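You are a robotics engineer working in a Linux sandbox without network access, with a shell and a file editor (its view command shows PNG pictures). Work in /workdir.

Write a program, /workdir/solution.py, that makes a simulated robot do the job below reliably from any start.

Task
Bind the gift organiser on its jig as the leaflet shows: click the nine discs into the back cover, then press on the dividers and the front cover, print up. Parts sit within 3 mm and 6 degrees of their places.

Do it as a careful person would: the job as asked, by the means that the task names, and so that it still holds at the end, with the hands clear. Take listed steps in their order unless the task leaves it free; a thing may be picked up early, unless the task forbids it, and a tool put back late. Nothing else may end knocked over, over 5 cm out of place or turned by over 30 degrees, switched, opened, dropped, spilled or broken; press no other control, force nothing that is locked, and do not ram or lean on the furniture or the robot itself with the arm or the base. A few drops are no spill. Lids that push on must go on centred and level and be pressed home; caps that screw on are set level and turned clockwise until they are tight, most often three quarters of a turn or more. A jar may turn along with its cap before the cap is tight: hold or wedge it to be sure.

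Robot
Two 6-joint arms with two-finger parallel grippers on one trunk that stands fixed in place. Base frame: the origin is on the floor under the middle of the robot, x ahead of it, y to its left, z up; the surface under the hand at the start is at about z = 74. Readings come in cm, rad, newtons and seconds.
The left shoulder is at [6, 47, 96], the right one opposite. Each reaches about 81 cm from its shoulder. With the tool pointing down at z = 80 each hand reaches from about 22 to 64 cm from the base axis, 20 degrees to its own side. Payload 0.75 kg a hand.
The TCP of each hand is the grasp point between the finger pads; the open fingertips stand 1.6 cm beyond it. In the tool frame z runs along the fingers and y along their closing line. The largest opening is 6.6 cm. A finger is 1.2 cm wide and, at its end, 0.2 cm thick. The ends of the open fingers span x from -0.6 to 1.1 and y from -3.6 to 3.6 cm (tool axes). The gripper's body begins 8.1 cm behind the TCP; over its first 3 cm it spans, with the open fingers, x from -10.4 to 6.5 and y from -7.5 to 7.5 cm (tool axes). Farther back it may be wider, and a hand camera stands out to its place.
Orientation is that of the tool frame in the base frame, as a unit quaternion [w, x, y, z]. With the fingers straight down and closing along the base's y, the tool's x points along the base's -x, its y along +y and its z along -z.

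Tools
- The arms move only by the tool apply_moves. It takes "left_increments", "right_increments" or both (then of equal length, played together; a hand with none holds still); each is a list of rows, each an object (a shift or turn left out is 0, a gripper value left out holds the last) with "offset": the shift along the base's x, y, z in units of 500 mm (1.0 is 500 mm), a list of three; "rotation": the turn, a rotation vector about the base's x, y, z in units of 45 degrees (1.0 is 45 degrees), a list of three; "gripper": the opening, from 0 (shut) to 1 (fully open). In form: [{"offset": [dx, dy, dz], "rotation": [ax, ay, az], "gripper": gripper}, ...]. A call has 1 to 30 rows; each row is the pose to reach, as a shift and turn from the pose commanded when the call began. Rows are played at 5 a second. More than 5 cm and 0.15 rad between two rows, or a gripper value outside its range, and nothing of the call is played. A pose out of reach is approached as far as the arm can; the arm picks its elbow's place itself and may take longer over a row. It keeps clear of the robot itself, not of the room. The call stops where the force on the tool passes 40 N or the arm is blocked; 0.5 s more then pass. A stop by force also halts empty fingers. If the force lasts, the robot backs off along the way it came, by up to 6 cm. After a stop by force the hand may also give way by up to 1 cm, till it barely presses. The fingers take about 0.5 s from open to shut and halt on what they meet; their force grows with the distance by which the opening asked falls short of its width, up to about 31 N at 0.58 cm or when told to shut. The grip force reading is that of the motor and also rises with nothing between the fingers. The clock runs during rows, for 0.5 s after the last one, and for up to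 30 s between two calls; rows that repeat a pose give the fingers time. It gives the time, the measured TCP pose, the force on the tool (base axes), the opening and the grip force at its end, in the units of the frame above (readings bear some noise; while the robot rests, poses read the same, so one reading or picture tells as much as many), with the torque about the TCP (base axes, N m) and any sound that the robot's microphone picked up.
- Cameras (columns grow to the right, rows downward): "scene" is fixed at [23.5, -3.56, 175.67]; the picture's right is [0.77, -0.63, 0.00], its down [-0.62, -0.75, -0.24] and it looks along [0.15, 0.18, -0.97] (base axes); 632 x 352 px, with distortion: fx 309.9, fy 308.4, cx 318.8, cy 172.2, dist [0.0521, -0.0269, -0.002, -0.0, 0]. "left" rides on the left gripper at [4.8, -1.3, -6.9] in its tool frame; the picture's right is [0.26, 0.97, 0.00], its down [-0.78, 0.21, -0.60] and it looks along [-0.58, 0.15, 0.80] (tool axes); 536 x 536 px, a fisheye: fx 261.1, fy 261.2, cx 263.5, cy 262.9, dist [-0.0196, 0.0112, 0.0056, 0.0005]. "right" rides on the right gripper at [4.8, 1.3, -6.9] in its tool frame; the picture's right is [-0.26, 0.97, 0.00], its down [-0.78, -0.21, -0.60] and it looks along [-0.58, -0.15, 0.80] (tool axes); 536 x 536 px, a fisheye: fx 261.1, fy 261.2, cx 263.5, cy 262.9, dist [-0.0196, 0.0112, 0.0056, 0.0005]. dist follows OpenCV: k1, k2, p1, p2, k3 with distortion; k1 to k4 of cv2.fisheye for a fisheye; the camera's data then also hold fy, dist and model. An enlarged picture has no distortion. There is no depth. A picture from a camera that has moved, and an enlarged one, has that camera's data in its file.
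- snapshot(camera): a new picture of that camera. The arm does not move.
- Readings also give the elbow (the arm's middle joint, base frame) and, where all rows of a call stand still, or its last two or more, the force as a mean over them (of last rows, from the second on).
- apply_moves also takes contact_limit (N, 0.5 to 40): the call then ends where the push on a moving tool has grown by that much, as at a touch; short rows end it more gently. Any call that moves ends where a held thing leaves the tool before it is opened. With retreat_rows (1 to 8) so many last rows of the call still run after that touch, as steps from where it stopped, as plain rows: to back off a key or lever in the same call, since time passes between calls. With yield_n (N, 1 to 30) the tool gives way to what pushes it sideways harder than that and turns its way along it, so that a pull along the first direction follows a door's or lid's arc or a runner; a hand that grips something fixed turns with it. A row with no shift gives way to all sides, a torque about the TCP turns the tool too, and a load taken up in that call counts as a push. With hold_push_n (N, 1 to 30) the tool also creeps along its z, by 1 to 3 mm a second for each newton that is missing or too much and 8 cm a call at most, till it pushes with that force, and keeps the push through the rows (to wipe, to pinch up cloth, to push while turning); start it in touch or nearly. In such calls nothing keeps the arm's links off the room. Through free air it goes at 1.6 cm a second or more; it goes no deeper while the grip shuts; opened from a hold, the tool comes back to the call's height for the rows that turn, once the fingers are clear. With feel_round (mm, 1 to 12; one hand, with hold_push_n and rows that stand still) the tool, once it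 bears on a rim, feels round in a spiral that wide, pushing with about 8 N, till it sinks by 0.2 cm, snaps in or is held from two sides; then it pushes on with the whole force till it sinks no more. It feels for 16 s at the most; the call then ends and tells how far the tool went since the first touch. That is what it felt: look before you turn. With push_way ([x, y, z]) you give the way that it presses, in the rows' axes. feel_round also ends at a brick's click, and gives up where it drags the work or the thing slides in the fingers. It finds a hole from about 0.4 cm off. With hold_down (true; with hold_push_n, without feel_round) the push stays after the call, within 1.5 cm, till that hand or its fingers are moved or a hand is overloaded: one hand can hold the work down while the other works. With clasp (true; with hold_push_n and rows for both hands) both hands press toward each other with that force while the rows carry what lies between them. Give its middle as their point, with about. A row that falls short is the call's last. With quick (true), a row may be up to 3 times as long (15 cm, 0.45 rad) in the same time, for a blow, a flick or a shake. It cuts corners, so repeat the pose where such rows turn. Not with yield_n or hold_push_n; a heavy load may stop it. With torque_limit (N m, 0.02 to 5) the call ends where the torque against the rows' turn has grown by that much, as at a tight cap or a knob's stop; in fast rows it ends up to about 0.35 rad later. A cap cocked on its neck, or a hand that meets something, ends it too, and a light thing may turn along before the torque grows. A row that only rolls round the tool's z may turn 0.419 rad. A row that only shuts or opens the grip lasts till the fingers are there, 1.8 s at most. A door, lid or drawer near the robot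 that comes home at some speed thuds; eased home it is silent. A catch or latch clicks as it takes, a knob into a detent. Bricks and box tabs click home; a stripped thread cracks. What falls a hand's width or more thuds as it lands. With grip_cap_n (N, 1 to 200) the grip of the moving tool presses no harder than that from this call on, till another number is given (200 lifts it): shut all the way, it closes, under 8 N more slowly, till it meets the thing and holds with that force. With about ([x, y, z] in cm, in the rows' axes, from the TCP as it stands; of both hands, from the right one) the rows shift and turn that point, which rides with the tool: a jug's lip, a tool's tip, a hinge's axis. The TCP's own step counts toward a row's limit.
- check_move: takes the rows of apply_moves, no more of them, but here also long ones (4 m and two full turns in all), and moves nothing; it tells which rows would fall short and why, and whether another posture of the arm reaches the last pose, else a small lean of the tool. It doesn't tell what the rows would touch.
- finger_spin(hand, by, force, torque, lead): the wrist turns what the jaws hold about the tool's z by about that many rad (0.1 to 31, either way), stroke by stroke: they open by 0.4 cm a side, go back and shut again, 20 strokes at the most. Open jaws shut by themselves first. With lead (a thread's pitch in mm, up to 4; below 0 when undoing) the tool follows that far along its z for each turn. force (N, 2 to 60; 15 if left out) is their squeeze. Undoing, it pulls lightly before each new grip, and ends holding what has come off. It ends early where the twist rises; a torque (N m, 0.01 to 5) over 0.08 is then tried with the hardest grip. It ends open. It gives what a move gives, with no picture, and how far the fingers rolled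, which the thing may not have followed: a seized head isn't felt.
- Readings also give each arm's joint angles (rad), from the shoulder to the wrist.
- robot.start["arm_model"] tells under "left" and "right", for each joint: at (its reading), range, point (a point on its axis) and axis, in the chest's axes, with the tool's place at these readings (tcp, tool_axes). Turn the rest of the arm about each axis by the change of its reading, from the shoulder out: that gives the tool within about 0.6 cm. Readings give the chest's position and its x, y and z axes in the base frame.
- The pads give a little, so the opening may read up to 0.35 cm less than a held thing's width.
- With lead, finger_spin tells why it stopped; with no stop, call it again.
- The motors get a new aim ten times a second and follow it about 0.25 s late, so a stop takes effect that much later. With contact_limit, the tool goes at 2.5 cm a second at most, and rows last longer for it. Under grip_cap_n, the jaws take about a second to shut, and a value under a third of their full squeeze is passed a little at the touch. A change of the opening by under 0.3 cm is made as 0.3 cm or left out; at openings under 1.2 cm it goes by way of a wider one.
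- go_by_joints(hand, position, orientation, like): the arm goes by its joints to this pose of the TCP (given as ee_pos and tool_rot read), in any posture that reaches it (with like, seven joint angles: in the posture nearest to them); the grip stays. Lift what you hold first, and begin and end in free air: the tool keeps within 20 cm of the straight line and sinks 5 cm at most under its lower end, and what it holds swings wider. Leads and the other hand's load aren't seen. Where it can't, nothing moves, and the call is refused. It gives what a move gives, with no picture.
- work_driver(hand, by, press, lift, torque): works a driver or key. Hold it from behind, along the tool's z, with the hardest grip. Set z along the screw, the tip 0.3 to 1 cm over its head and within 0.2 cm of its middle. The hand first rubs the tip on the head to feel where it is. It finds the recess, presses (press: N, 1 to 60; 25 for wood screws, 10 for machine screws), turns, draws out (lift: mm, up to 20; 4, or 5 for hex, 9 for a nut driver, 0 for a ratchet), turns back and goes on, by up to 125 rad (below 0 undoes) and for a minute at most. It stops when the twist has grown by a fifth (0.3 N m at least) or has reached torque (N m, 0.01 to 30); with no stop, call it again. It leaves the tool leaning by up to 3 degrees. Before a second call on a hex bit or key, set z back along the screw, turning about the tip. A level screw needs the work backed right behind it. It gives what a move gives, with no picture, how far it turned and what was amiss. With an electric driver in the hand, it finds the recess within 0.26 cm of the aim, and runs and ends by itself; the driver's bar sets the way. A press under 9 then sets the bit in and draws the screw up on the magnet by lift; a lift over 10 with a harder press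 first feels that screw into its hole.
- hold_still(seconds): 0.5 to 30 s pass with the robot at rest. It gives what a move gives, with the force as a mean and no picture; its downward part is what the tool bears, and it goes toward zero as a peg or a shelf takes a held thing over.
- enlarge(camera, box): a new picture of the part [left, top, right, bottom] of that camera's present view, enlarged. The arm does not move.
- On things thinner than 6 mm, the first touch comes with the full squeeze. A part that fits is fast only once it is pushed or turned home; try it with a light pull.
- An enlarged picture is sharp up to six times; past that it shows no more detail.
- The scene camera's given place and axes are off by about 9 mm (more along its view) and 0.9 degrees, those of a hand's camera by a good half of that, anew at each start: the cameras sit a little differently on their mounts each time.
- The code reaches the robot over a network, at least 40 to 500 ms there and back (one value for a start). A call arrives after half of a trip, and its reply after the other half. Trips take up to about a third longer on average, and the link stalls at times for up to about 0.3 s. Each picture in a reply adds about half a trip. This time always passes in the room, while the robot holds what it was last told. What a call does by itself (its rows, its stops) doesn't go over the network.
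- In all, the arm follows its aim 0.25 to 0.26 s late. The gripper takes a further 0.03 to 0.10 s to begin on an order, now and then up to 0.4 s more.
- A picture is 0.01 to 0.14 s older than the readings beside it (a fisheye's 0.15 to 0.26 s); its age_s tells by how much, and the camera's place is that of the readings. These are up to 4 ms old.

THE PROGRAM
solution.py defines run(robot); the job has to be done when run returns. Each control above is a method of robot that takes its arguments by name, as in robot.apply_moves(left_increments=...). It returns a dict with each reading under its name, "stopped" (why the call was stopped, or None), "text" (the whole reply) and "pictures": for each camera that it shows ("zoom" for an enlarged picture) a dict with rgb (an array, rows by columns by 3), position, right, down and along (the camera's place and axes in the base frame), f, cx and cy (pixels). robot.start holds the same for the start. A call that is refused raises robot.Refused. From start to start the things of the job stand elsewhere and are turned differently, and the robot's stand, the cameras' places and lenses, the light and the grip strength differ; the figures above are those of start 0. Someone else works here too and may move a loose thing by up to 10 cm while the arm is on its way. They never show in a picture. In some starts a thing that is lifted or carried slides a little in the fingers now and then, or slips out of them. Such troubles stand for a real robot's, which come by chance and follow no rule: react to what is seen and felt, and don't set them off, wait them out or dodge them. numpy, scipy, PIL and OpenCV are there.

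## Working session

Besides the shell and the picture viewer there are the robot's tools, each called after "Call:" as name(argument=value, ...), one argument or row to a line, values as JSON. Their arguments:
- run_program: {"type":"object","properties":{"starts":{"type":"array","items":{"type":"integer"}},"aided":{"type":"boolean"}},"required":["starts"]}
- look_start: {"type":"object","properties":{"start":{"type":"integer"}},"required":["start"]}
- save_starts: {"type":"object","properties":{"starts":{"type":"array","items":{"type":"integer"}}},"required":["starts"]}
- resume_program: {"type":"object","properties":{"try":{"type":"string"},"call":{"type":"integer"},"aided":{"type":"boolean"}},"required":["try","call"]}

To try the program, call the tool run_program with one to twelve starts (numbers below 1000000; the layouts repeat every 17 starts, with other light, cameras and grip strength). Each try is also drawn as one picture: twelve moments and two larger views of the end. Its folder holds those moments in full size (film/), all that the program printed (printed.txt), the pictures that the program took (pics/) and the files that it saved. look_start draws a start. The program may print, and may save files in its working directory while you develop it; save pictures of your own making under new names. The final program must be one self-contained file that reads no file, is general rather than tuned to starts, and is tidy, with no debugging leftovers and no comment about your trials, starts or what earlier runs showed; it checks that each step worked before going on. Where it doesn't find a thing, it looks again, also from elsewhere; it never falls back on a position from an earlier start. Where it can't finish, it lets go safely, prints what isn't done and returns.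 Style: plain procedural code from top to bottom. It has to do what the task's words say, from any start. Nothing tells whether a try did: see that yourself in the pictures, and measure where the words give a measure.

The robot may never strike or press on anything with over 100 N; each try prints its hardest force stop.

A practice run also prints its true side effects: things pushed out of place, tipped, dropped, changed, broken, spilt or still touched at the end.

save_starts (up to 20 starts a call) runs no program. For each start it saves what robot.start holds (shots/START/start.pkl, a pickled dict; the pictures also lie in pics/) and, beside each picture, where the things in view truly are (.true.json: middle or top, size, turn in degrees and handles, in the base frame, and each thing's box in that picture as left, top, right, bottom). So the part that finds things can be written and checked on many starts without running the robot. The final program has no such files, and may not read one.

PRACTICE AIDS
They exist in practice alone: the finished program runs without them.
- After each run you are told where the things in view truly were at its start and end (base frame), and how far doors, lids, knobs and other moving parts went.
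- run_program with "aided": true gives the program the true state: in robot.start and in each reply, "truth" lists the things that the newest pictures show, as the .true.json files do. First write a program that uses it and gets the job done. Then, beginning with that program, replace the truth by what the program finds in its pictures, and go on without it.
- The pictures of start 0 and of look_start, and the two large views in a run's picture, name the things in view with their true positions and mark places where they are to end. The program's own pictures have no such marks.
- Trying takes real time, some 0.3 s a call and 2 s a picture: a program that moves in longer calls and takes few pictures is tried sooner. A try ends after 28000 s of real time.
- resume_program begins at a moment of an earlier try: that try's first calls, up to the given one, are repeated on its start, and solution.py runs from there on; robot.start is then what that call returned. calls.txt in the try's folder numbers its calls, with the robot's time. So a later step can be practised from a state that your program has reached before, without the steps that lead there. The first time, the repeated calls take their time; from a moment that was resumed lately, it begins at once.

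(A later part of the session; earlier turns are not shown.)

```bash
cd /workdir/dev && cat discs.py
```

```text
# ---------------------------------------------------------------- finding the jig and the holder

UPRIGHT = rz(-90) @ DOWN
LOOKOUTS = [(42, 20, 102), (42, 34, 102), (50, 26, 100), (34, 26, 102)]


def calibrate(hand):
    """Learn from its open fingers where a hand's camera sits. Tells how clearly they showed at best."""
    pic = state['robot'].snapshot(camera=hand)['pictures'][hand]
    nominal = state['nominal'].setdefault(hand, inv(camera_frame(pic)) @ tool(hand))
    mount, clear = fit_fingers(pic, nominal, opening(hand))
    P('mount', hand, vec(inv(nominal) @ mount), clear)  #D
    if clear >= state['clear'][hand]:
        state['mount'][hand], state['clear'][hand] = mount, clear
    return state['clear'][hand]


def eye_of(C):
    return inv(C)[:3, 3]


def see_jig(reach=0.6, yaws=(0,)):
    """Measure the jig with the left camera. Its axes tell how the hand is truly turned.

    Returns the picture, or None where the jig didn't show clearly."""
    pic, C = look('left')
    J = state['jig']

    def model(T):
        return jig_outline(eye_of(C @ T), state['seated'], not state['bound'])

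    shifts = lattice(span(reach, 0.2), span(reach, 0.2), span(0.5, 0.5))
    found = [best_shift(pic, C @ J @ frame(axes=rz(a)), model(J), shifts) + (a,) for a in yaws]
    step, _, yaw = max(found, key=lambda f: f[1])
    T, on = fit_outline([(pic, C)], model, J, [2, 2, 3, 2, 2, 2], [5, 3, 2, 2], start=J @ frame(axes=rz(yaw)) @ frame(step))
    P('jig', vec(T), on.mean(), on.sum())  #D
    save('jig', (pic, C @ T, list(state['seated']), on, state['mount']['left']))  #D
    if on.mean() < (0.22 if holds_disc() else 0.5):
        return None
    E, p = T[:3, :3].T, tool('left')[:3, 3]
    state['skew']['left'] = E @ state['skew']['left']
    state['jig'] = frame(p + E @ (T[:3, 3] - p))
    P('    =>', state['jig'][:3, 3], 'skew', np.degrees(turn_of(state['skew']['left'])))  #D
    return pic


def find_jig():
    for place in LOOKOUTS:
        go('left', frame(place, UPRIGHT))
        calibrate('left')
        J, match = search_table(*look('left'), JIG_PATTERN, 76.6, 0)
        if match > 0.35:
            go('left', frame(J[:3, 3] + [0, -3, 13], UPRIGHT))
            clear = calibrate('left')
            J, match = search_table(*look('left'), JIG_PATTERN, 76.6, 0)
            state['jig'] = frame(J[:3, 3])
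            P('search', vec(J), match)  #D
            if clear > 0.6 and see_jig(1.2, span(8, 2)) and see_jig():
                return True
    return False


def see_holder(reach):
    """Measure the holder with the left camera. Tells whether it showed within reach of where it was."""
    pic, C = look('left')
    H = frame(np.r_[state['holder'][:2, 3], state['jig'][2, 3] - 0.97], state['holder'][:3, :3])

    def model(T):
        return holder_outline(eye_of(C @ T), state['full'])

    shifts = lattice(span(reach, 0.15), span(reach, 0.15), [0])
    found = [best_shift(pic, C @ H @ frame(axes=rz(a)), model(H), shifts) + (a,) for a in span(4, 2)]
    step, _, yaw = max(found, key=lambda f: f[1])
    start = H @ frame(axes=rz(yaw)) @ frame(step)
    outline = model(start)
    T, on = fit_outline([(pic, C)], outline, H, [0.7, 0.7, 4, 2, 2, 0.3], [6, 4, 3, 2], start=start)
    points = outline[:, :3]
    shown = in_view(pic, pixels(pic, carry(C @ T, points)))
    rim = shown & ((np.abs(points[:, 0]) > 9.9) | (np.abs(points[:, 1]) > 7.9))
    P('holder', vec(T), on[0, shown].mean(), on[0, rim].mean(), shown.mean())  #D
    save('holder', (pic, C @ T, list(state['full']), on))  #D
    if shown.mean() < 0.2 or on[0, shown].mean() < 0.4 or on[0, rim].sum() < 0.35 * rim.sum():
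        return False
    state['holder'] = frame(T[:3, 3], rz(np.degrees(turn_of(T)[2])))
    return True


def find_holder():
    for place in LOOKOUTS[1:] + LOOKOUTS[:1]:
        go('left', as_read('left', frame(place, UPRIGHT)))
        H, match = search_table(*look('left'), HOLDER_PATTERN, 75.6, state['jig'][1, 3] + 9)
        P('search', vec(H), match)  #D
        if match > 0.35:
            state['holder'] = H
            go('left', as_read('left', H @ frame([0, 0, 14], UPRIGHT)))
            if see_holder(2.1):
                return True
    return False


# ---------------------------------------------------------------- the discs

GRASP = frame([0, -0.15, 1.8], UPRIGHT)
SHOULDER = np.array([6, 47])


def leaning(place, least=0):
    """A place in the jig's frame, as a pose for the left hand. At far places it leans, which keeps the elbow bent."""
    place = carry(state['jig'], place)
    return frame(place, rx(-np.clip(3.5 * (np.linalg.norm(place[:2] - SHOULDER) - 54), least, 25)))


def holds_disc():
    return 0.35 < opening('left') < 0.85


def take_disc():
    """Lift the next disc out of the holder. Tells whether the hand then holds it."""
    def goal():
        return as_read('left', state['holder'] @ frame(SEATS[seat]) @ GRASP)

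    seat = state['full'][0]
    go('left', above(goal(), 5), grip=2.2)
    seen = see_holder(0.9)
    if seen:
        come_down('left', goal(), (3.2, 1.9))
        seen = see_holder(0.3)
    if not seen:
        shift('left', [0, 0, 6])
        find_holder()
        return False
    trim('left', above(goal(), height_over('left', goal())), (0.2, 0.2))
    come_down('left', goal(), (0.7, 0))
    trim('left', above(goal(), height_over('left', goal())), (0.15, 0.1))
    P('grasp', vec(inv(goal()) @ tool('left')))  #D
    set_grip('left', 0)
    for height, pace in ((2.5, 0.8), (6, 3.5)):
        if not holds_disc():
            set_grip('left', 2.2)
        go('left', above(goal(), height), pace=pace, rest=0)
    state['full'].remove(seat)
    if not holds_disc():
        state['full'].append(seat)
    return holds_disc()


def held_disc(pic):
    """Where the disc is between the fingers, in the tool's axes."""
    mount, guess = state['mount']['left'], inv(GRASP)

    def model(T):
        outline = disc_outline(np.zeros(3), eye_of(mount @ T), -RADIUS, 0.07)
        return outline[(outline[:, 1] > 0.9) | ((outline[:, 1] < 0) & (np.abs(outline[:, 6]) < 0.6))]

    step, _ = best_shift(pic, mount @ guess, model(guess), lattice(span(0.1, 0.05), span(0.8, 0.1), span(0.8, 0.2)))
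    T, on = fit_outline([(pic, mount)], model, guess, [0.1, 0.3, 0.3, 0.05, 0.4, 0.3], [4, 3, 2], start=guess @ frame(step))
    P('held', vec(inv(guess) @ T), on.mean())  #D
    save('held', (pic, mount @ T, on))  #D
    return frame(T[:3, 3], guess[:3, :3])


def hover_disc(k):
    """Bring the held disc right over pocket k. Returns what the arm has to read with it seated, or None."""
    goal = as_read('left', leaning(POCKETS[k]) @ GRASP)
    go('left', above(goal, 5))
    come_down('left', goal, (3.6, 2.7))
    for _ in range(4):
        pic = holds_disc() and (see_jig() or see_jig(1.2, span(4, 2)))
        if not pic:
            return None
        goal = as_read('left', leaning(POCKETS[k]) @ inv(held_disc(pic)))
        P('hover', gap(goal, tool('left'))[:3])  #D
        if (np.abs(gap(tool('left'), goal)[:3]) < (0.1, 0.25, 1.85)).all():
            break
        come_down('left', goal, (1.6,))
        trim('left', above(goal, height_over('left', goal)), (0.12, 0.04))
    return goal


def seat_disc(k):
    """Lower the held disc into pocket k and press till it clicks. A disc that misses is lifted and tried again."""
    snaps = state['snaps']
    for attempt in range(4):
        goal = hover_disc(k)
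        if not holds_disc():
            return False
        if goal is None:
            find_jig_again()
            continue
        sink('left', goal, 1.0)
        sink('left', goal, 0.4)
        P('at', gap(goal, tool('left'))[:3])  #D
        if push('left') > 10 and height_over('left', goal) > 0.6:
            shift('left', [0, 0, 4], pace=0.8)
            continue
        surplus = lean_on('left', 33, 0.35) if state['snaps'] == snaps else 0
        shift('left', [0, 0, surplus + 0.3], pace=0.6, rest=1)
        P('end', gap(goal, tool('left'))[:3])  #D
        if state['snaps'] == snaps and height_over('left', goal) > 0.6:
            shift('left', [0, 0, 4], pace=0.8)
            continue
        set_grip('left', 1.9)
        go('left', above(goal, 2.5), pace=0.8, rest=0)
        go('left', above(goal, 5), rest=0)
        if state['snaps'] == snaps:
            press_at(frame(POCKETS[k] + [0, 0, RADIUS]))
        return state['snaps'] > snaps
    return False


def find_jig_again():
    """Measure the jig afresh from over its middle."""
    go('left', above(tool('left'), 5))
    go('left', as_read('left', state['jig'] @ frame([0, -3, 13], UPRIGHT)))
    see_jig(1.2, span(8, 2))


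def touch_down(T, width, lean=0):
    """Bring the left fingertips, opened by width, to just over a point in the jig's frame."""
    touch = as_read('left', leaning(T[:3, 3], lean) @ frame([0, 0, 1.85], T[:3, :3] @ UPRIGHT))
    go('left', above(touch, 6), grip=width)
    come_down('left', touch, (2.5, 0.7))


def press_at(T):
    """Press on a point in the jig's frame with the shut left fingers till something clicks."""
    touch_down(T, 0)
    shift('left', [0, 0, lean_on('left', 33, 0.45) + 6], pace=2)


def bind_discs():
    """Click a disc into each pocket. Tells whether all nine are in."""
    for _ in range(18):
        k = len(state['seated'])
        if k == len(POCKETS) or not state['full']:
            break
        P('=== DISC', k, state['reply']['clock'])  #D
        save_state()  #D
        if take_disc():
            if seat_disc(k):
                state['seated'].append(k)
            elif holds_disc():
                break
    return len(state['seated']) == len(POCKETS)
```

```bash
cd /workdir/dev && cat vis.py vis2.py
```

```text
import numpy as np
import cv2
from scipy.optimize import linear_sum_assignment
from scipy.spatial.transform import Rotation


# ---------------------------------------------------------------- geometry

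def turn(vector):
    return Rotation.from_rotvec(np.asarray(vector, float)).as_matrix()


def turn_of(matrix):
    return Rotation.from_matrix(matrix[:3, :3]).as_rotvec()


def rx(degrees):
    return turn([np.radians(degrees), 0, 0])


def ry(degrees):
    return turn([0, np.radians(degrees), 0])


def rz(degrees):
    return turn([0, 0, np.radians(degrees)])


def frame(place=(0, 0, 0), axes=None):
    T = np.eye(4)
    T[:3, 3] = place
    if axes is not None:
        T[:3, :3] = axes
    return T


def inv(T):
    return frame(-T[:3, :3].T @ T[:3, 3], T[:3, :3].T)


def carry(T, points):
    return np.asarray(points, float) @ T[:3, :3].T + T[:3, 3]


def camera_frame(pic):
    axes = np.column_stack([pic['right'], pic['down'], pic['along']])
    return frame(pic['position'], Rotation.from_matrix(axes).as_matrix())


def tool_frame(reply, hand):
    w, x, y, z = reply[hand + '_tool_rot']
    return frame(reply[hand + '_ee_pos'], Rotation.from_quat([x, y, z, w]).as_matrix())


def pixels(pic, points):
    """Pixels of points given in the camera's own axes."""
    x, y, z = points[..., 0], points[..., 1], points[..., 2]
    model = pic.get('model')
    if model == 'fisheye':
        k = pic['dist']
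        r = np.maximum(np.hypot(x, y), 1e-9)
        a = np.arctan2(r, z)
        a2 = a * a
        s = a * (1 + a2 * (k[0] + a2 * (k[1] + a2 * (k[2] + a2 * k[3])))) / r
        s = np.where(a < 1.3, s, 1e3)
        x, y = x * s, y * s
    else:
        z = np.maximum(z, 1e-3)
        x, y = x / z, y / z
        if pic.get('dist') is not None:
            k1, k2, p1, p2, k3 = pic['dist']
            r2 = np.minimum(x * x + y * y, 2.0)
            s = 1 + r2 * (k1 + r2 * (k2 + r2 * k3))
            x, y = (x * s + 2 * p1 * x * y + p2 * (r2 + 2 * x * x),
                    y * s + p1 * (r2 + 2 * y * y) + 2 * p2 * x * y)
    return np.stack([pic['cx'] + pic['f'] * x, pic['cy'] + pic.get('fy', pic['f']) * y], -1)


def in_view(pic, uv, margin=2):
    h, w = pic['rgb'].shape[:2]
    ok = (uv[..., 0] > margin) & (uv[..., 0] < w - 1 - margin) & (uv[..., 1] > margin) & (uv[..., 1] < h - 1 - margin)
    if pic.get('model') == 'fisheye':
        ok &= np.hypot(uv[..., 0] - pic['cx'], uv[..., 1] - pic['cy']) < 1.06 * pic['f'] - margin
    return ok


def colours(pic, uv):
    """Red, green and blue at these pixels, and how golden they are whatever the light."""
    if 'float' not in pic:
        rgb = np.asarray(pic['rgb'], np.float32)
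        pic['float'] = np.dstack([rgb, 700 * (rgb[..., 1] - rgb[..., 2]) / (rgb.sum(2) + 40)])
    flat = uv.reshape(-1, uv.shape[-2], 2).astype(np.float32)
    out = cv2.remap(pic['float'], flat, None, cv2.INTER_LINEAR, borderMode=cv2.BORDER_REPLICATE)
    return out.reshape(uv.shape[:-1] + (4,))


# ---------------------------------------------------------------- fitting outlines to a picture

RED, GREEN, BLUE, GOLD = np.eye(4)
BRIGHT = 0.58 * (RED + GREEN + BLUE)
WOOD = 0.8 * RED - 0.5 * BLUE
ANY = np.zeros(4)


def edge(a, b, side, contrast=BRIGHT, step=0.25):
    """Rows of point, direction, side and the change of colour expected toward that side."""
    a, b = np.asarray(a, float), np.asarray(b, float)
    length = np.linalg.norm(b - a)
    n = max(1, int(round(length / step)))
    points = a + np.outer((np.arange(n) + 0.5) / n, b - a)
    return np.hstack([points, np.tile(np.r_[(b - a) / length, side, contrast], (n, 1))])


def edge_profiles(pic, T, model, reach):
    """For each model point: its pixel, the outline's normal there, and the edge strength along that normal."""
    P = carry(T, model[:, :3])
    uv = pixels(pic, P)
    along = pixels(pic, P + 0.01 * model[:, 3:6] @ T[:3, :3].T) - uv
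    along /= np.maximum(np.linalg.norm(along, axis=1, keepdims=True), 1e-9)
    normal = along[:, ::-1] * [1, -1]
    side = pixels(pic, P + 0.01 * model[:, 6:9] @ T[:3, :3].T) - uv
    normal *= np.where((side * normal).sum(1) < 0, -1, 1)[:, None]
    s = np.arange(-2 * int(reach) - 4, 2 * int(reach) + 5) / 2
    grid = uv[:, None] + s[None, :, None] * normal[:, None]
    profile = sum(colours(pic, grid + k * along[:, None]) for k in (-1.5, -0.5, 0.5, 1.5)) / 4
    change = (profile[:, 4:] + profile[:, 3:-1] - profile[:, 1:-3] - profile[:, :-4]) / 2
    strength = np.where(model[:, 9:].any(1)[:, None], np.einsum('nsc,nc->ns', change, model[:, 9:]),
                        np.linalg.norm(change[..., :3], axis=2))
    strength = np.where(in_view(pic, grid[:, 2:-2]), strength, 0)
    if 'hidden' in pic:
        at = np.clip(np.round(grid[:, 2:-2]).astype(int), 0, np.array(pic['hidden'].shape[::-1]) - 1)
        strength = np.where(pic['hidden'][at[..., 1], at[..., 0]], 0, strength)
    return uv, normal, s[2:-2], strength


def find_edges(pic, T, model, reach, least=12):
    uv, normal, s, strength = edge_profiles(pic, T, model, reach)
    mid = strength[:, 1:-1]
    peak = (mid >= strength[:, :-2]) & (mid > strength[:, 2:]) & (strength[:, :-2] > 0) & (strength[:, 2:] > 0)
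    score = np.where(peak & (mid > least), np.sqrt(np.maximum(mid, 0)) * np.exp(-(s[1:-1] / reach) ** 2), 0)
    i, n = score.argmax(1) + 1, np.arange(len(model))
    a, b, c = strength[n, i - 1], strength[n, i], strength[n, i + 1]
    shift = s[i] + 0.25 * (a - c) / np.minimum(a - 2 * b + c, -1e-6)
    weight = np.where(score.max(1) > 0, np.clip(b / 50, 0.2, 1), 0)
    return uv, normal, np.where(weight > 0, shift, 0), weight


def fit_outline(views, model, T0, spread, reaches, pivot=(0, 0, 0), start=None):
    """Refine a thing's pose T so that its outline meets the edges in views, a list of (picture, camera from world).

    spread: how far T0 may be off (degrees about, then cm along, the thing's axes at pivot). Returns the pose and,
    for each view and point, whether an edge lies on it."""
    P = frame(pivot)
    sigma = np.r_[np.radians(spread[:3]), spread[3:]]
    T = T0 if start is None else start
    for reach in reaches:
        M = model(T) if callable(model) else model
        D = inv(T0 @ P) @ T @ P
        x = np.r_[turn_of(D), D[:3, 3]]
        rows, shifts, weights = [], [], []
        for pic, C in views:
            uv, normal, shift, weight = find_edges(pic, C @ T, M, reach)
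            J = np.empty((len(M), 6))
            for k, d in enumerate(np.eye(6) * 1e-4):
                nudged = C @ T @ P @ frame(d[3:], turn(d[:3])) @ inv(P)
                J[:, k] = ((pixels(pic, carry(nudged, M[:, :3])) - uv) * normal).sum(1) / 1e-4
            rows.append(np.where(weight[:, None] > 0, J, 0))
            shifts.append(shift)
            weights.append(weight)
        J, shift, weight = np.vstack(rows), np.concatenate(shifts), np.concatenate(weights)
        d = np.zeros(6)
        for width in np.geomspace(reach, max(reach / 6, 0.5), 8):
            w = weight / (1 + ((shift - J @ d) / width) ** 2) ** 2 / max(width, 1.0) ** 2
            d = np.linalg.solve(J.T @ (w[:, None] * J) + np.diag(sigma ** -2.0), J.T @ (w * shift) - x / sigma ** 2)
        T = T @ P @ frame(d[3:], turn(d[:3])) @ inv(P)
    return T, ((weight > 0) & (np.abs(shift - J @ d) < 1.0)).reshape(len(views), -1)


def best_shift(pic, T, model, shifts, gap=2.0):
    """The shift of the model (in its own axes) at which its outline shows the most contrast, and that contrast."""
    _, normal, _, _ = edge_profiles(pic, T, model, 1)
    signed = model[:, 9:].any(1)
    scores = []
    for part in np.array_split(shifts, 1 + len(shifts) * len(model) // 200000):
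        uv = pixels(pic, carry(T, model[None, :, :3] + part[:, None]))
        change = colours(pic, uv + gap * normal) - colours(pic, uv - gap * normal)
        strength = np.where(signed, np.einsum('snc,nc->sn', change, model[:, 9:]), np.linalg.norm(change[..., :3], axis=2))
        scores.append(np.where(in_view(pic, uv), np.tanh(strength / 50), 0).mean(1))
    scores = np.concatenate(scores)
    return shifts[scores.argmax()], scores.max()


def contrast_at(pic, T, model, normal, moves, pivot, gap):
    """How much contrast the outline shows after each of these moves (turn about pivot, then shift; its own axes)."""
    turned = np.einsum('sij,nj->sni', turn(moves[:, :3]), model[:, :3] - pivot) + (pivot + moves[:, None, 3:])
    uv = pixels(pic, carry(T, turned))
    change = colours(pic, uv + gap * normal) - colours(pic, uv - gap * normal)
    strength = np.where(model[:, 9:].any(1), np.einsum('snc,nc->sn', change, model[:, 9:]), np.linalg.norm(change[..., :3], axis=2))
    return np.where(in_view(pic, uv), np.tanh(strength / 50), 0).mean(1)


def search_pose(pic, T, model, spread, pivot, count=2400):
    """The pose near T at which the outline shows the most contrast: the best of many tries breed the next ones."""
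    rng = np.random.default_rng(0)
    pivot = np.asarray(pivot, float)
    sigma = np.r_[np.radians(spread[:3]), spread[3:]]
    _, normal, _, _ = edge_profiles(pic, T, model, 1)
    moves = rng.normal(size=(3 * count, 6)) * sigma
    for n, gap in enumerate((5, 4, 3, 2.5, 2, 1.5)):
        scores = contrast_at(pic, T, model, normal, moves, pivot, gap) - 0.004 * ((moves / sigma) ** 2).sum(1)
        best = moves[np.argsort(-scores)[:count // 40]]
        young = best[rng.integers(len(best), size=count)] + rng.normal(size=(count, 6)) * sigma * 0.35 * 0.7 ** n
        moves = np.vstack([best, young])
    return T @ frame(pivot + best[0, 3:], turn(best[0, :3])) @ frame(-pivot), scores.max()


def lattice(*axes):
    return np.stack(np.meshgrid(*axes, indexing='ij'), -1).reshape(-1, len(axes))


def span(half, step):
    n = int(round(half / step))
    return np.arange(-n, n + 1) * step


# ---------------------------------------------------------------- the fingers

def finger_outline(width):
    parts = []
    for s in (-1, 1):
        front, back = np.array([0.82, s * (width / 2 + 0.166), 1.6]), np.array([-0.157, s * width / 2, 1.6])
        up_front, up_back = np.array([0.204, s * 0.419, -1]), np.array([-0.348, s * 0.091, -1])
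        parts += [edge(back + [0.15, 0, 0], back + [0.85, 0, 0], (0, 0, 1), step=0.07),
                  edge(front + 0.2 * up_front, front + 2.2 * up_front, (0, 0, 1), step=0.14),
                  edge(back + 0.2 * up_back, back + 2.7 * up_back, (0, 0, 1), step=0.16)]
    return np.vstack(parts)


def fit_fingers(pic, nominal, width):
    """Where the tool truly is in the camera's axes, from the outline of its open fingers."""
    model = finger_outline(width)
    shift, _ = best_shift(pic, nominal, model, lattice(span(1.5, 0.15), span(1.35, 0.15), span(1.5, 0.3)), gap=3)
    T, on = fit_outline([(pic, np.eye(4))], model, nominal, [0.15, 0.15, 0.15, 0.6, 0.6, 0.6], [6, 4, 3, 2],
                        pivot=inv(nominal)[:3, 3], start=nominal @ frame(shift))
    return T, on.mean()


# ---------------------------------------------------------------- discs and their holder
# A disc's frame has x along its axis. The holder's has its origin on its top, and x along the discs' axes.

RADIUS = 1.6
HALF_THICK = 0.35
SEATS = [np.array([7.0 * i, 5.2 * j, 0.7]) for j in (-1, 0, 1) for i in (-1, 0, 1)]


def disc_outline(centre, eye, lowest, step=0.2):
    """The outline of an upright disc as seen from eye, without what lies under the height lowest."""
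    rounding = 0.25
    ray = (centre - eye) / np.linalg.norm(centre - eye)
    e1 = np.cross(ray, [1, 0, 0])
    e1 /= np.linalg.norm(e1)
    angles = np.linspace(0, 2 * np.pi, 240)[:, None]
    out = np.cos(angles) * e1 + np.sin(angles) * np.cross(ray, e1)
    for _ in range(3):
        radial = out * [0, 1, 1]
        radial /= np.maximum(np.linalg.norm(radial, axis=1, keepdims=True), 1e-9)
        P = centre + (RADIUS - rounding) * radial + (HALF_THICK - rounding) * np.sign(out) * [1, 0, 0] + rounding * out
        rays = (P - eye) / np.linalg.norm(P - eye, axis=1, keepdims=True)
        out = out - (out * rays).sum(1, keepdims=True) * rays
        out /= np.linalg.norm(out, axis=1, keepdims=True)
    flat = np.diff(P, axis=0)
    flat -= np.outer(flat @ ray, ray)
    way = np.r_[0, np.cumsum(np.linalg.norm(flat, axis=1))]
    at = np.arange(step / 2, way[-1], step)
    P, out = (np.column_stack([np.interp(at, way, a[:, k]) for k in range(3)]) for a in (P, out))
    along = np.cross(out, P - eye)
    along /= np.linalg.norm(along, axis=1, keepdims=True)
    return np.hstack([P, along, out, np.tile(-GOLD, (len(P), 1))])[P[:, 2] > lowest]


def slot_outline(x, y):
    parts = [edge((x + s * 0.39, y - 1.45, 0), (x + s * 0.39, y + 1.45, 0), (s, 0, 0), RED, 0.35) for s in (-1, 1)]
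    parts += [edge((x - 0.27, y + s * 1.6, 0), (x + 0.27, y + s * 1.6, 0), (0, s, 0), RED, 0.18) for s in (-1, 1)]
    return np.vstack(parts)


def holder_outline(eye, full):
    """The holder's rim, with discs in the seats listed in full and the other slots empty."""
    parts = [disc_outline(seat, eye, 0.2, 0.45) if k in full else slot_outline(*seat[:2]) for k, seat in enumerate(SEATS)]
    corners = np.array([[10, 8, 0], [-10, 8, 0], [-10, -8, 0], [10, -8, 0], [10, 8, 0]], float)
    for a, b in zip(corners[:-1], corners[1:]):
        inward = np.cross([0, 0, 1], b - a) / np.linalg.norm(b - a)
        side_shows = (eye - a) @ inward < 0
        parts.append(edge(a, b, inward, BRIGHT if side_shows else WOOD, 0.3))
    return np.vstack(parts)


# ---------------------------------------------------------------- the jig
# Its frame: the origin in the middle pocket, on the wood; x along the spine, y away from the cover, z up.

PITCH = 2.54
SPINE = -0.45
POCKETS = [np.array([k * PITCH, 0, 0.6]) for k in range(-4, 5)]


def jig_outline(eye, seated, bare=True):
    """The jig with discs in the pockets listed in seated; with bare, the back cover's edges too."""
    parts = [edge((-13.4, 2.74, 0), (13.4, 2.74, 0), (0, -1, 0), WOOD, 0.5)]
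    for k, centre in enumerate(POCKETS):
        x = centre[0]
        if k in seated:
            disc = disc_outline(centre, eye, 0.3, 0.3)
            ground = disc[:, 1] + (disc[:, 1] - eye[1]) * disc[:, 2] / (eye[2] - disc[:, 2])
            parts.append(disc[ground > SPINE + 0.2])
        else:
            parts.append(edge((x - 0.25, 1.6, 0), (x + 0.25, 1.6, 0), (0, 1, 0), RED, 0.17))
            for s in (-1, 1):
                parts.append(edge((x + s * 0.395, -0.2, 0), (x + s * 0.395, 1.45, 0), (s, 0, 0), RED, 0.27))
                parts.append(edge((x + s * 0.14, -1.19, 0.12), (x + s * 0.3, -1.19, 0.12), (0, 1, 0), RED))
        if k < 8 and bare:
            parts.append(edge((x + 0.6, SPINE, 0.12), (x + 1.94, SPINE, 0.12), (0, 1, 0), GREEN, 0.45))
    for s in (-1, 1):
        parts.append(edge((s * 13.69, 2.4, 0), (s * 13.69, -4, 0), (-s, 0, 0), WOOD, 0.45))
        if bare:
            parts.append(edge((s * 12.09, -1, 0.1), (s * 12.09, -19, 0.1), (s, 0, 0), GREEN, 0.6))
    return np.vstack(parts)


def jig_far_outline():
    """The jig's sides and the fence opposite the pockets."""
    parts = [edge((s * 13.69, -4, 0), (s * 13.69, -18.5, 0), (-s, 0, 0), WOOD, 0.45) for s in (-1, 1)]
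    return np.vstack(parts + [edge((-11.5, -20.85, 1.83), (11.5, -20.85, 1.83), (0, 1, 0), RED, 0.45),
                              edge((-11.5, -19.55, 1.3), (11.5, -19.55, 1.3), (0, -1, 0), BRIGHT, 0.7)])


# ---------------------------------------------------------------- searching the table

CELL = 0.4


def table_map(pic, C, xs, ys, z):
    """The table from above, as whether each cell is wooden or red, and whether it is red."""
    cells = lattice(xs, ys, [z]).reshape(len(xs), len(ys), 3)
    uv = pixels(pic, carry(C, cells))
    r, g, b, _ = np.moveaxis(colours(pic, uv), -1, 0)
    tint = np.dstack([g - b, r - g]) / (r + g + b + 30)[..., None]
    seen = in_view(pic, uv) & (r + g + b > 170)
    tint -= np.median(tint[seen], axis=0) if seen.any() else 0
    tint = np.clip((tint - (0.006, 0.07)) / (0.022, 0.08), 0, 1) * seen[..., None]
    return np.dstack([tint.max(2), tint[..., 1]]).astype(np.float32)


def search_table(pic, C, pattern, z, from_y):
    """The pose on the table at which a pattern of boxes (x, y, half sizes, tint) matches best, and how well."""
    offsets = span(np.linalg.norm(np.abs(pattern[0][:2]) + pattern[0][2:4]), CELL)
    xs, ys = np.arange(25 + offsets[0], 65 - offsets[0], CELL), np.arange(from_y + offsets[0], 55 - offsets[0], CELL)
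    tint = table_map(pic, C, xs, ys, z)
    best = (-1, None)
    for yaw in span(40, 4):
        local = lattice(offsets, offsets) @ rz(yaw)[:2, :2]
        template = np.zeros((len(local), 2), np.float32)
        mask = np.zeros((len(local), 2), np.float32)
        for box in pattern:
            inside = (np.abs(local - box[:2]) < box[2:4]).all(1)
            template[inside], mask[inside] = box[4:], 1
        shape = (len(offsets), len(offsets), 2)
        match = cv2.matchTemplate(tint, template.reshape(shape), cv2.TM_CCOEFF_NORMED, mask=mask.reshape(shape))
        match = np.where(np.isfinite(match) & (match <= 1), match, 0)
        i, j = np.unravel_index(match.argmax(), match.shape)
        if match[i, j] > best[0]:
            best = (match[i, j], frame([xs[i] - offsets[0], ys[j] - offsets[0], z], rz(yaw)))
    return best[1], best[0]


JIG_PATTERN = [(0, -9.7, 16, 14.5, 0, 0), (0, -9.7, 13.7, 12.5, 1, 0), (0, -9.95, 12.1, 9.5, 1, 1)]
HOLDER_PATTERN = [(0, 0, 12.5, 10.5, 0, 0), (0, 0, 10, 8, 1, 0)]


# ---------------------------------------------------------------- the sheets
# A sheet's frame: the origin in the middle of its spine; x along the spine, the sheet toward -y, its print toward z.

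ORDER = ['green', 'yellow', 'pink', 'purple', 'blue', 'floral']
SLOT_PITCH = 3.0


def sheet_size(name):
    """Half the length of the spine, and the width without the tab."""
    return (12.05, 19.0) if name == 'floral' else (11.75, 18.0)


def tab_start(name):
    """Where a sheet's tab begins. The tabs step along the free edge in the order of binding."""
    return -11.4 + 4.56 * ORDER.index(name)


def fore_edge(name):
    """The pieces of the edge opposite the spine, as from x, to x and y."""
    half, width = sheet_size(name)
    if name not in ORDER[:5]:
        return [(0.5 - half, half - 0.5, -width)]
    tab = tab_start(name)
    pieces = [(0.5 - half, tab - 0.3, -width), (tab + 0.5, tab + 4.1, -width - 1), (tab + 4.9, half - 0.5, -width)]
    return [p for p in pieces if p[1] > p[0]]


def box_outline(left, right, near, far, contrast, step):
    """A rectangle on a sheet's face, with the change of colour expected toward its inside."""
    parts = [edge((x, near - 0.4, 0.1), (x, far + 0.4, 0.1), (s, 0, 0), contrast, step) for x, s in ((left, 1), (right, -1))]
    parts += [edge((left + 0.4, y, 0.1), (right - 0.4, y, 0.1), (0, s, 0), contrast, step) for y, s in ((near, -1), (far, 1))]
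    return np.vstack(parts)


def label_outline(name, step):
    return box_outline(*((-2.55, 3.8, -4.33, -15.6) if name == 'floral' else (-1.5, 2.55, -4.1, -14.65)), BRIGHT, step)


def face_outline(name, step=0.35):
    """A sheet seen from its printed side: its edges and its label, and on the cover the border of the print."""
    half, width = sheet_size(name)
    if name == 'floral':
        parts = [box_outline(-half, half, 0, -width, BRIGHT, step),
                 box_outline(0.37 - half, half - 0.37, -1.32, 0.37 - width, -BRIGHT, step)]
    else:
        parts = [edge((0.5 - half, 0, 0.1), (half - 0.5, 0, 0.1), (0, 1, 0), ANY, step)]
        parts += [edge((a, y, 0.1), (b, y, 0.1), (0, 1, 0), ANY, step) for a, b, y in fore_edge(name)]
        parts += [edge((s * half, -0.5, 0.1), (s * half, 0.5 - width, 0.1), (1, 0, 0), ANY, step) for s in (-1, 1)]
    return np.vstack(parts + [label_outline(name, step / 2)])


def rim_outline(name, slot, eye, far_end):
    """The cut edges of a sheet that stands in a slot of the sorter, seen from beside and above it."""
    half, width = sheet_size(name)
    middle = -slot * SLOT_PITCH
    toward = np.sign(eye[2] - middle)
    parts = []
    for z, contrast in ((middle - 0.1 * toward, ANY), (middle + 0.1 * toward, BRIGHT)):
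        parts.append(edge((-half, -4, z), (-half, 0.5 - width, z), (0, 0, -toward), contrast, 0.5))
        parts += [edge((a, y, z), (b, y, z), (0, 0, -toward), contrast, 0.7) for a, b, y in fore_edge(name)]
    if far_end:
        parts.append(edge((half, -4, middle), (half, 0.5 - width, middle), (1, 0, 0), ANY, 0.7))
    return np.vstack(parts)
```

```bash
cd /workdir/dev && cat devlog.py res.py e19.py lg.sh st.py; cat dbg.py
```

```text
import pickle
np.set_printoptions(precision=2, suppress=True, linewidth=170)
LOGF=open('log.txt','w'); NCALL=[0]
def P(*a): print(*a,file=LOGF,flush=True)
CALLS=[]
def LOG(hand,steps,grip,options,r,asked,moved):
    CALLS.append((hand,asked,moved,r[hand+'_contact_force']))
    extra=[l for l in r['text'].split('\n') if not l.startswith(('clock','left','right','chest','truth'))]
    P('  ',r['clock'],hand[0],np.array(steps[-1])[:3],len(steps),'' if grip is None else 'g%.1f'%np.atleast_1d(grip)[-1],options or '','p',np.array(r[hand+'_ee_pos']),'F',r[hand+'_contact_force'],'w',r[hand+'_width'],r[hand+'_gripper_force'],' | '.join(extra)[:300])
def vec(T): return np.r_[np.degrees(turn_of(T)),T[:3,3]]
SAVED={}
def save(name,obj):
    n=SAVED[name]=SAVED.get(name,-1)+1
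    strip=lambda o: {k:v for k,v in o.items() if k!='float'} if isinstance(o,dict) else o
    pickle.dump(tuple(map(strip,obj)) if isinstance(obj,tuple) else obj,open('%s%d.pkl'%(name,n),'wb'))
def save_state(name='state'): save(name,{k:v for k,v in state.items() if k not in('robot','reply')})
def truth(pat,r=None):
    r=r or state['robot'].snapshot(camera='scene')
    return [t for t in r.get('truth',[]) if any(p in t['name'] for p in pat.split('|'))]
def ptruth(pat,r=None):
    if "truth" not in state["robot"].start: return
    for t in truth(pat,r): P('   T',t['name'],t.get('centre'),t.get('yaw'),t.get('tilt'),t.get('foot_top_z'))
def zoom_at(cam,pic,C,p,half):
    u,v=pixels(pic,carry(C,p)); return state['robot'].enlarge(camera=cam,box=[int(u-half),int(v-half),int(u+half),int(v+half)])
def restore(robot,path):
    begin(robot); s=pickle.load(open(path,'rb')); state.update(s)
    robot.start['arm_model']=pickle.load(open('/workdir/shots/8/start.pkl','rb'))['arm_model']
    state['reply']=robot.hold_still(seconds=0.5)

def stroke(S, spot, force, to=SPINE+0.3, pace=0.15, zig=0):
    spot = frame([0, spot, 0])
    way = (frame([0, to, 0]) @ spot - S @ spot)[:3, 3] * [1, 1, 0]
    touch_down(S @ spot, 0, 30)
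    lean_on('left', 6, 0.25)
    goal = frame(tool('left')[:3, 3] + way, tool('left')[:3, :3])
    if zig:
        t=np.arange(1,25)/24
        play('left',np.c_[zig*np.sin(t*4*np.pi),t*2.6,np.zeros((24,4))],hold_push_n=force)
    elif pace>1:
        play('left',[np.r_[way*1.7,0,0,0]]*3)
    else:
      for _ in range(4):
        step = gap(tool('left'), goal) * [1, 1, 0, 0, 0, 1]
        if step[:3] @ way < 0.15 * np.linalg.norm(way):
            break
        shift('left', step, pace=pace, rest=2, hold_push_n=force)
    shift('left', [0, 0, 7], pace=1.0)
    S=see_laid(watch(),'floral'); print(spot[1,3],force,to,pace,zig,vec(S),state['snaps'])
    return S

def leaning(place, least=0):
    place = carry(state['jig'], place)
    return frame(place, rx(-np.clip(3.5 * (np.linalg.norm(place[:2] - SHOULDER) - 54), least, 30)))

def run(robot):
    restore(robot,'/workdir/runs/032_start178/state14.pkl')
    state['slots']={}
    S=see_laid(watch(),'floral'); print(vec(S))
    S=stroke(S,-16.5,3)
    go('left', as_read('left', state['jig'] @ frame([0,-3,6],rx(-10)@UPRIGHT)), grip=6.6, rest=2)
    robot.enlarge(camera='left',box=[150,40,400,290])
    for a in (dict(spot=-18.2,force=3),dict(spot=-16.5,force=3,zig=1.0),dict(spot=-16.5,force=12),dict(spot=-16.5,force=3,to=-2.6),dict(spot=-16.5,force=3,pace=3)):
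        if S[1,3]>-1.3: break
        S=stroke(S,**a)
#!/bin/bash
# compact log: lg.sh run_start [grep pattern]
sed -E 's/  +/ /g; s/([0-9]\.[0-9]{2})[0-9]+/\1/g' /workdir/runs/$1/log.txt | cut -c1-190 | grep -E "${2:-.}"
import sys,glob,re
import numpy as np
def nums(s): return [float(x) for x in re.findall(r'-?\d+\.?\d*(?:e-?\d+)?',s)]
for d in sorted(glob.glob('/workdir/runs/%s_start*'%sys.argv[1])):
    t=open(d+'/log.txt').read(); out=[]
    for part in t.split('===== ')[1:]:
        name=part.split()[0]
        if '\nlaid' not in part: out.append(name[:2]+':--'); continue
        before,after=part.split('\nlaid')[:2]
        b=nums([l for l in before.split('\n') if l.startswith('sheet')][-1].split('[')[1].split(']')[0])
        seg=after.split(' l [')[0]
        a=nums([l for l in seg.split('\n') if l.startswith(('sheet','flat'))][-1].split('[')[1].split(']')[0])
        n=sum(l.split()[1:2]==['r'] for l in seg.split('\n'))-2
        slides=len(re.findall(r'l \[0\. 0\. 7\.\]',after))
        out.append('%s y%.1f z%.1f>%.1f,%.1f,%.1f b%d s%d%s'%(name[:2],b[4],b[5],a[2],a[3],a[4],n,slides,'' if 'snap' in part else ' FAIL'))
    print(d.split('_')[-1][5:].rjust(3),' | '.join(out))
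from vis import *
import pickle,glob,json
from mont import mont
np.set_printoptions(precision=3, suppress=True, linewidth=160)
def load(run,name,start='*'): return pickle.load(open(sorted(glob.glob(f'/workdir/runs/{run:03d}_start{start}/{name}.pkl'))[0],'rb'))
def shot(i): return pickle.load(open(f'/workdir/shots/{i}/start.pkl','rb'))
def overlay(pic,T,M,ok=None,scale=2,crop=None,im=None):
    if im is None: im=cv2.resize(np.ascontiguousarray(pic['rgb'][...,::-1]),None,fx=scale,fy=scale,interpolation=cv2.INTER_CUBIC)
    uv=pixels(pic,carry(T,M[:,:3]))
    for k,p in enumerate(uv):
        if np.all(np.abs(p)<2000):
            q=(p+0.5)*scale-0.5
            cv2.circle(im,(int(round(q[0])),int(round(q[1]))),1,(0,255,0) if ok is None or ok[k] else (255,0,255),-1)
    if crop: im=im[crop[1]*scale:crop[3]*scale,crop[0]*scale:crop[2]*scale]
    return im
def vec(T): return np.r_[np.degrees(turn_of(T)),T[:3,3]]
exec(open('vis2.py').read())
def rect(pic,T,x0,x1,y0,y1,res=30,z=.1):
    xs,ys=np.arange(x0,x1,1/res),np.arange(y1,y0,-1/res)
    g=lattice(ys,xs,[z])[:,[1,0,2]].reshape(len(ys),len(xs),3)
    return colours(pic,pixels(pic,carry(T,g)))[...,2::-1].astype(np.uint8).copy()
def trueS(t): return frame(np.array(t['centre'])-[0,0,9.5],rz(t['yaw']%180-90)@rx(-90))
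def rpic(d,n):
    p=json.load(open(f'{d}/pics/{n}.json')); p['rgb']=cv2.imread(f'{d}/pics/{n}.png')[...,::-1].copy(); return p
def lefts(d): return [f.split('/')[-1][:-4] for f in sorted(glob.glob(d+'/pics/*_left.png'))][1:]
def files(d,name): return sorted(glob.glob(f'/workdir/runs/{d}/{name}[0-9]*.pkl'),key=lambda f:int(f.split(name)[-1][:-4]))
def ld(f): return pickle.load(open(f,'rb'))
```

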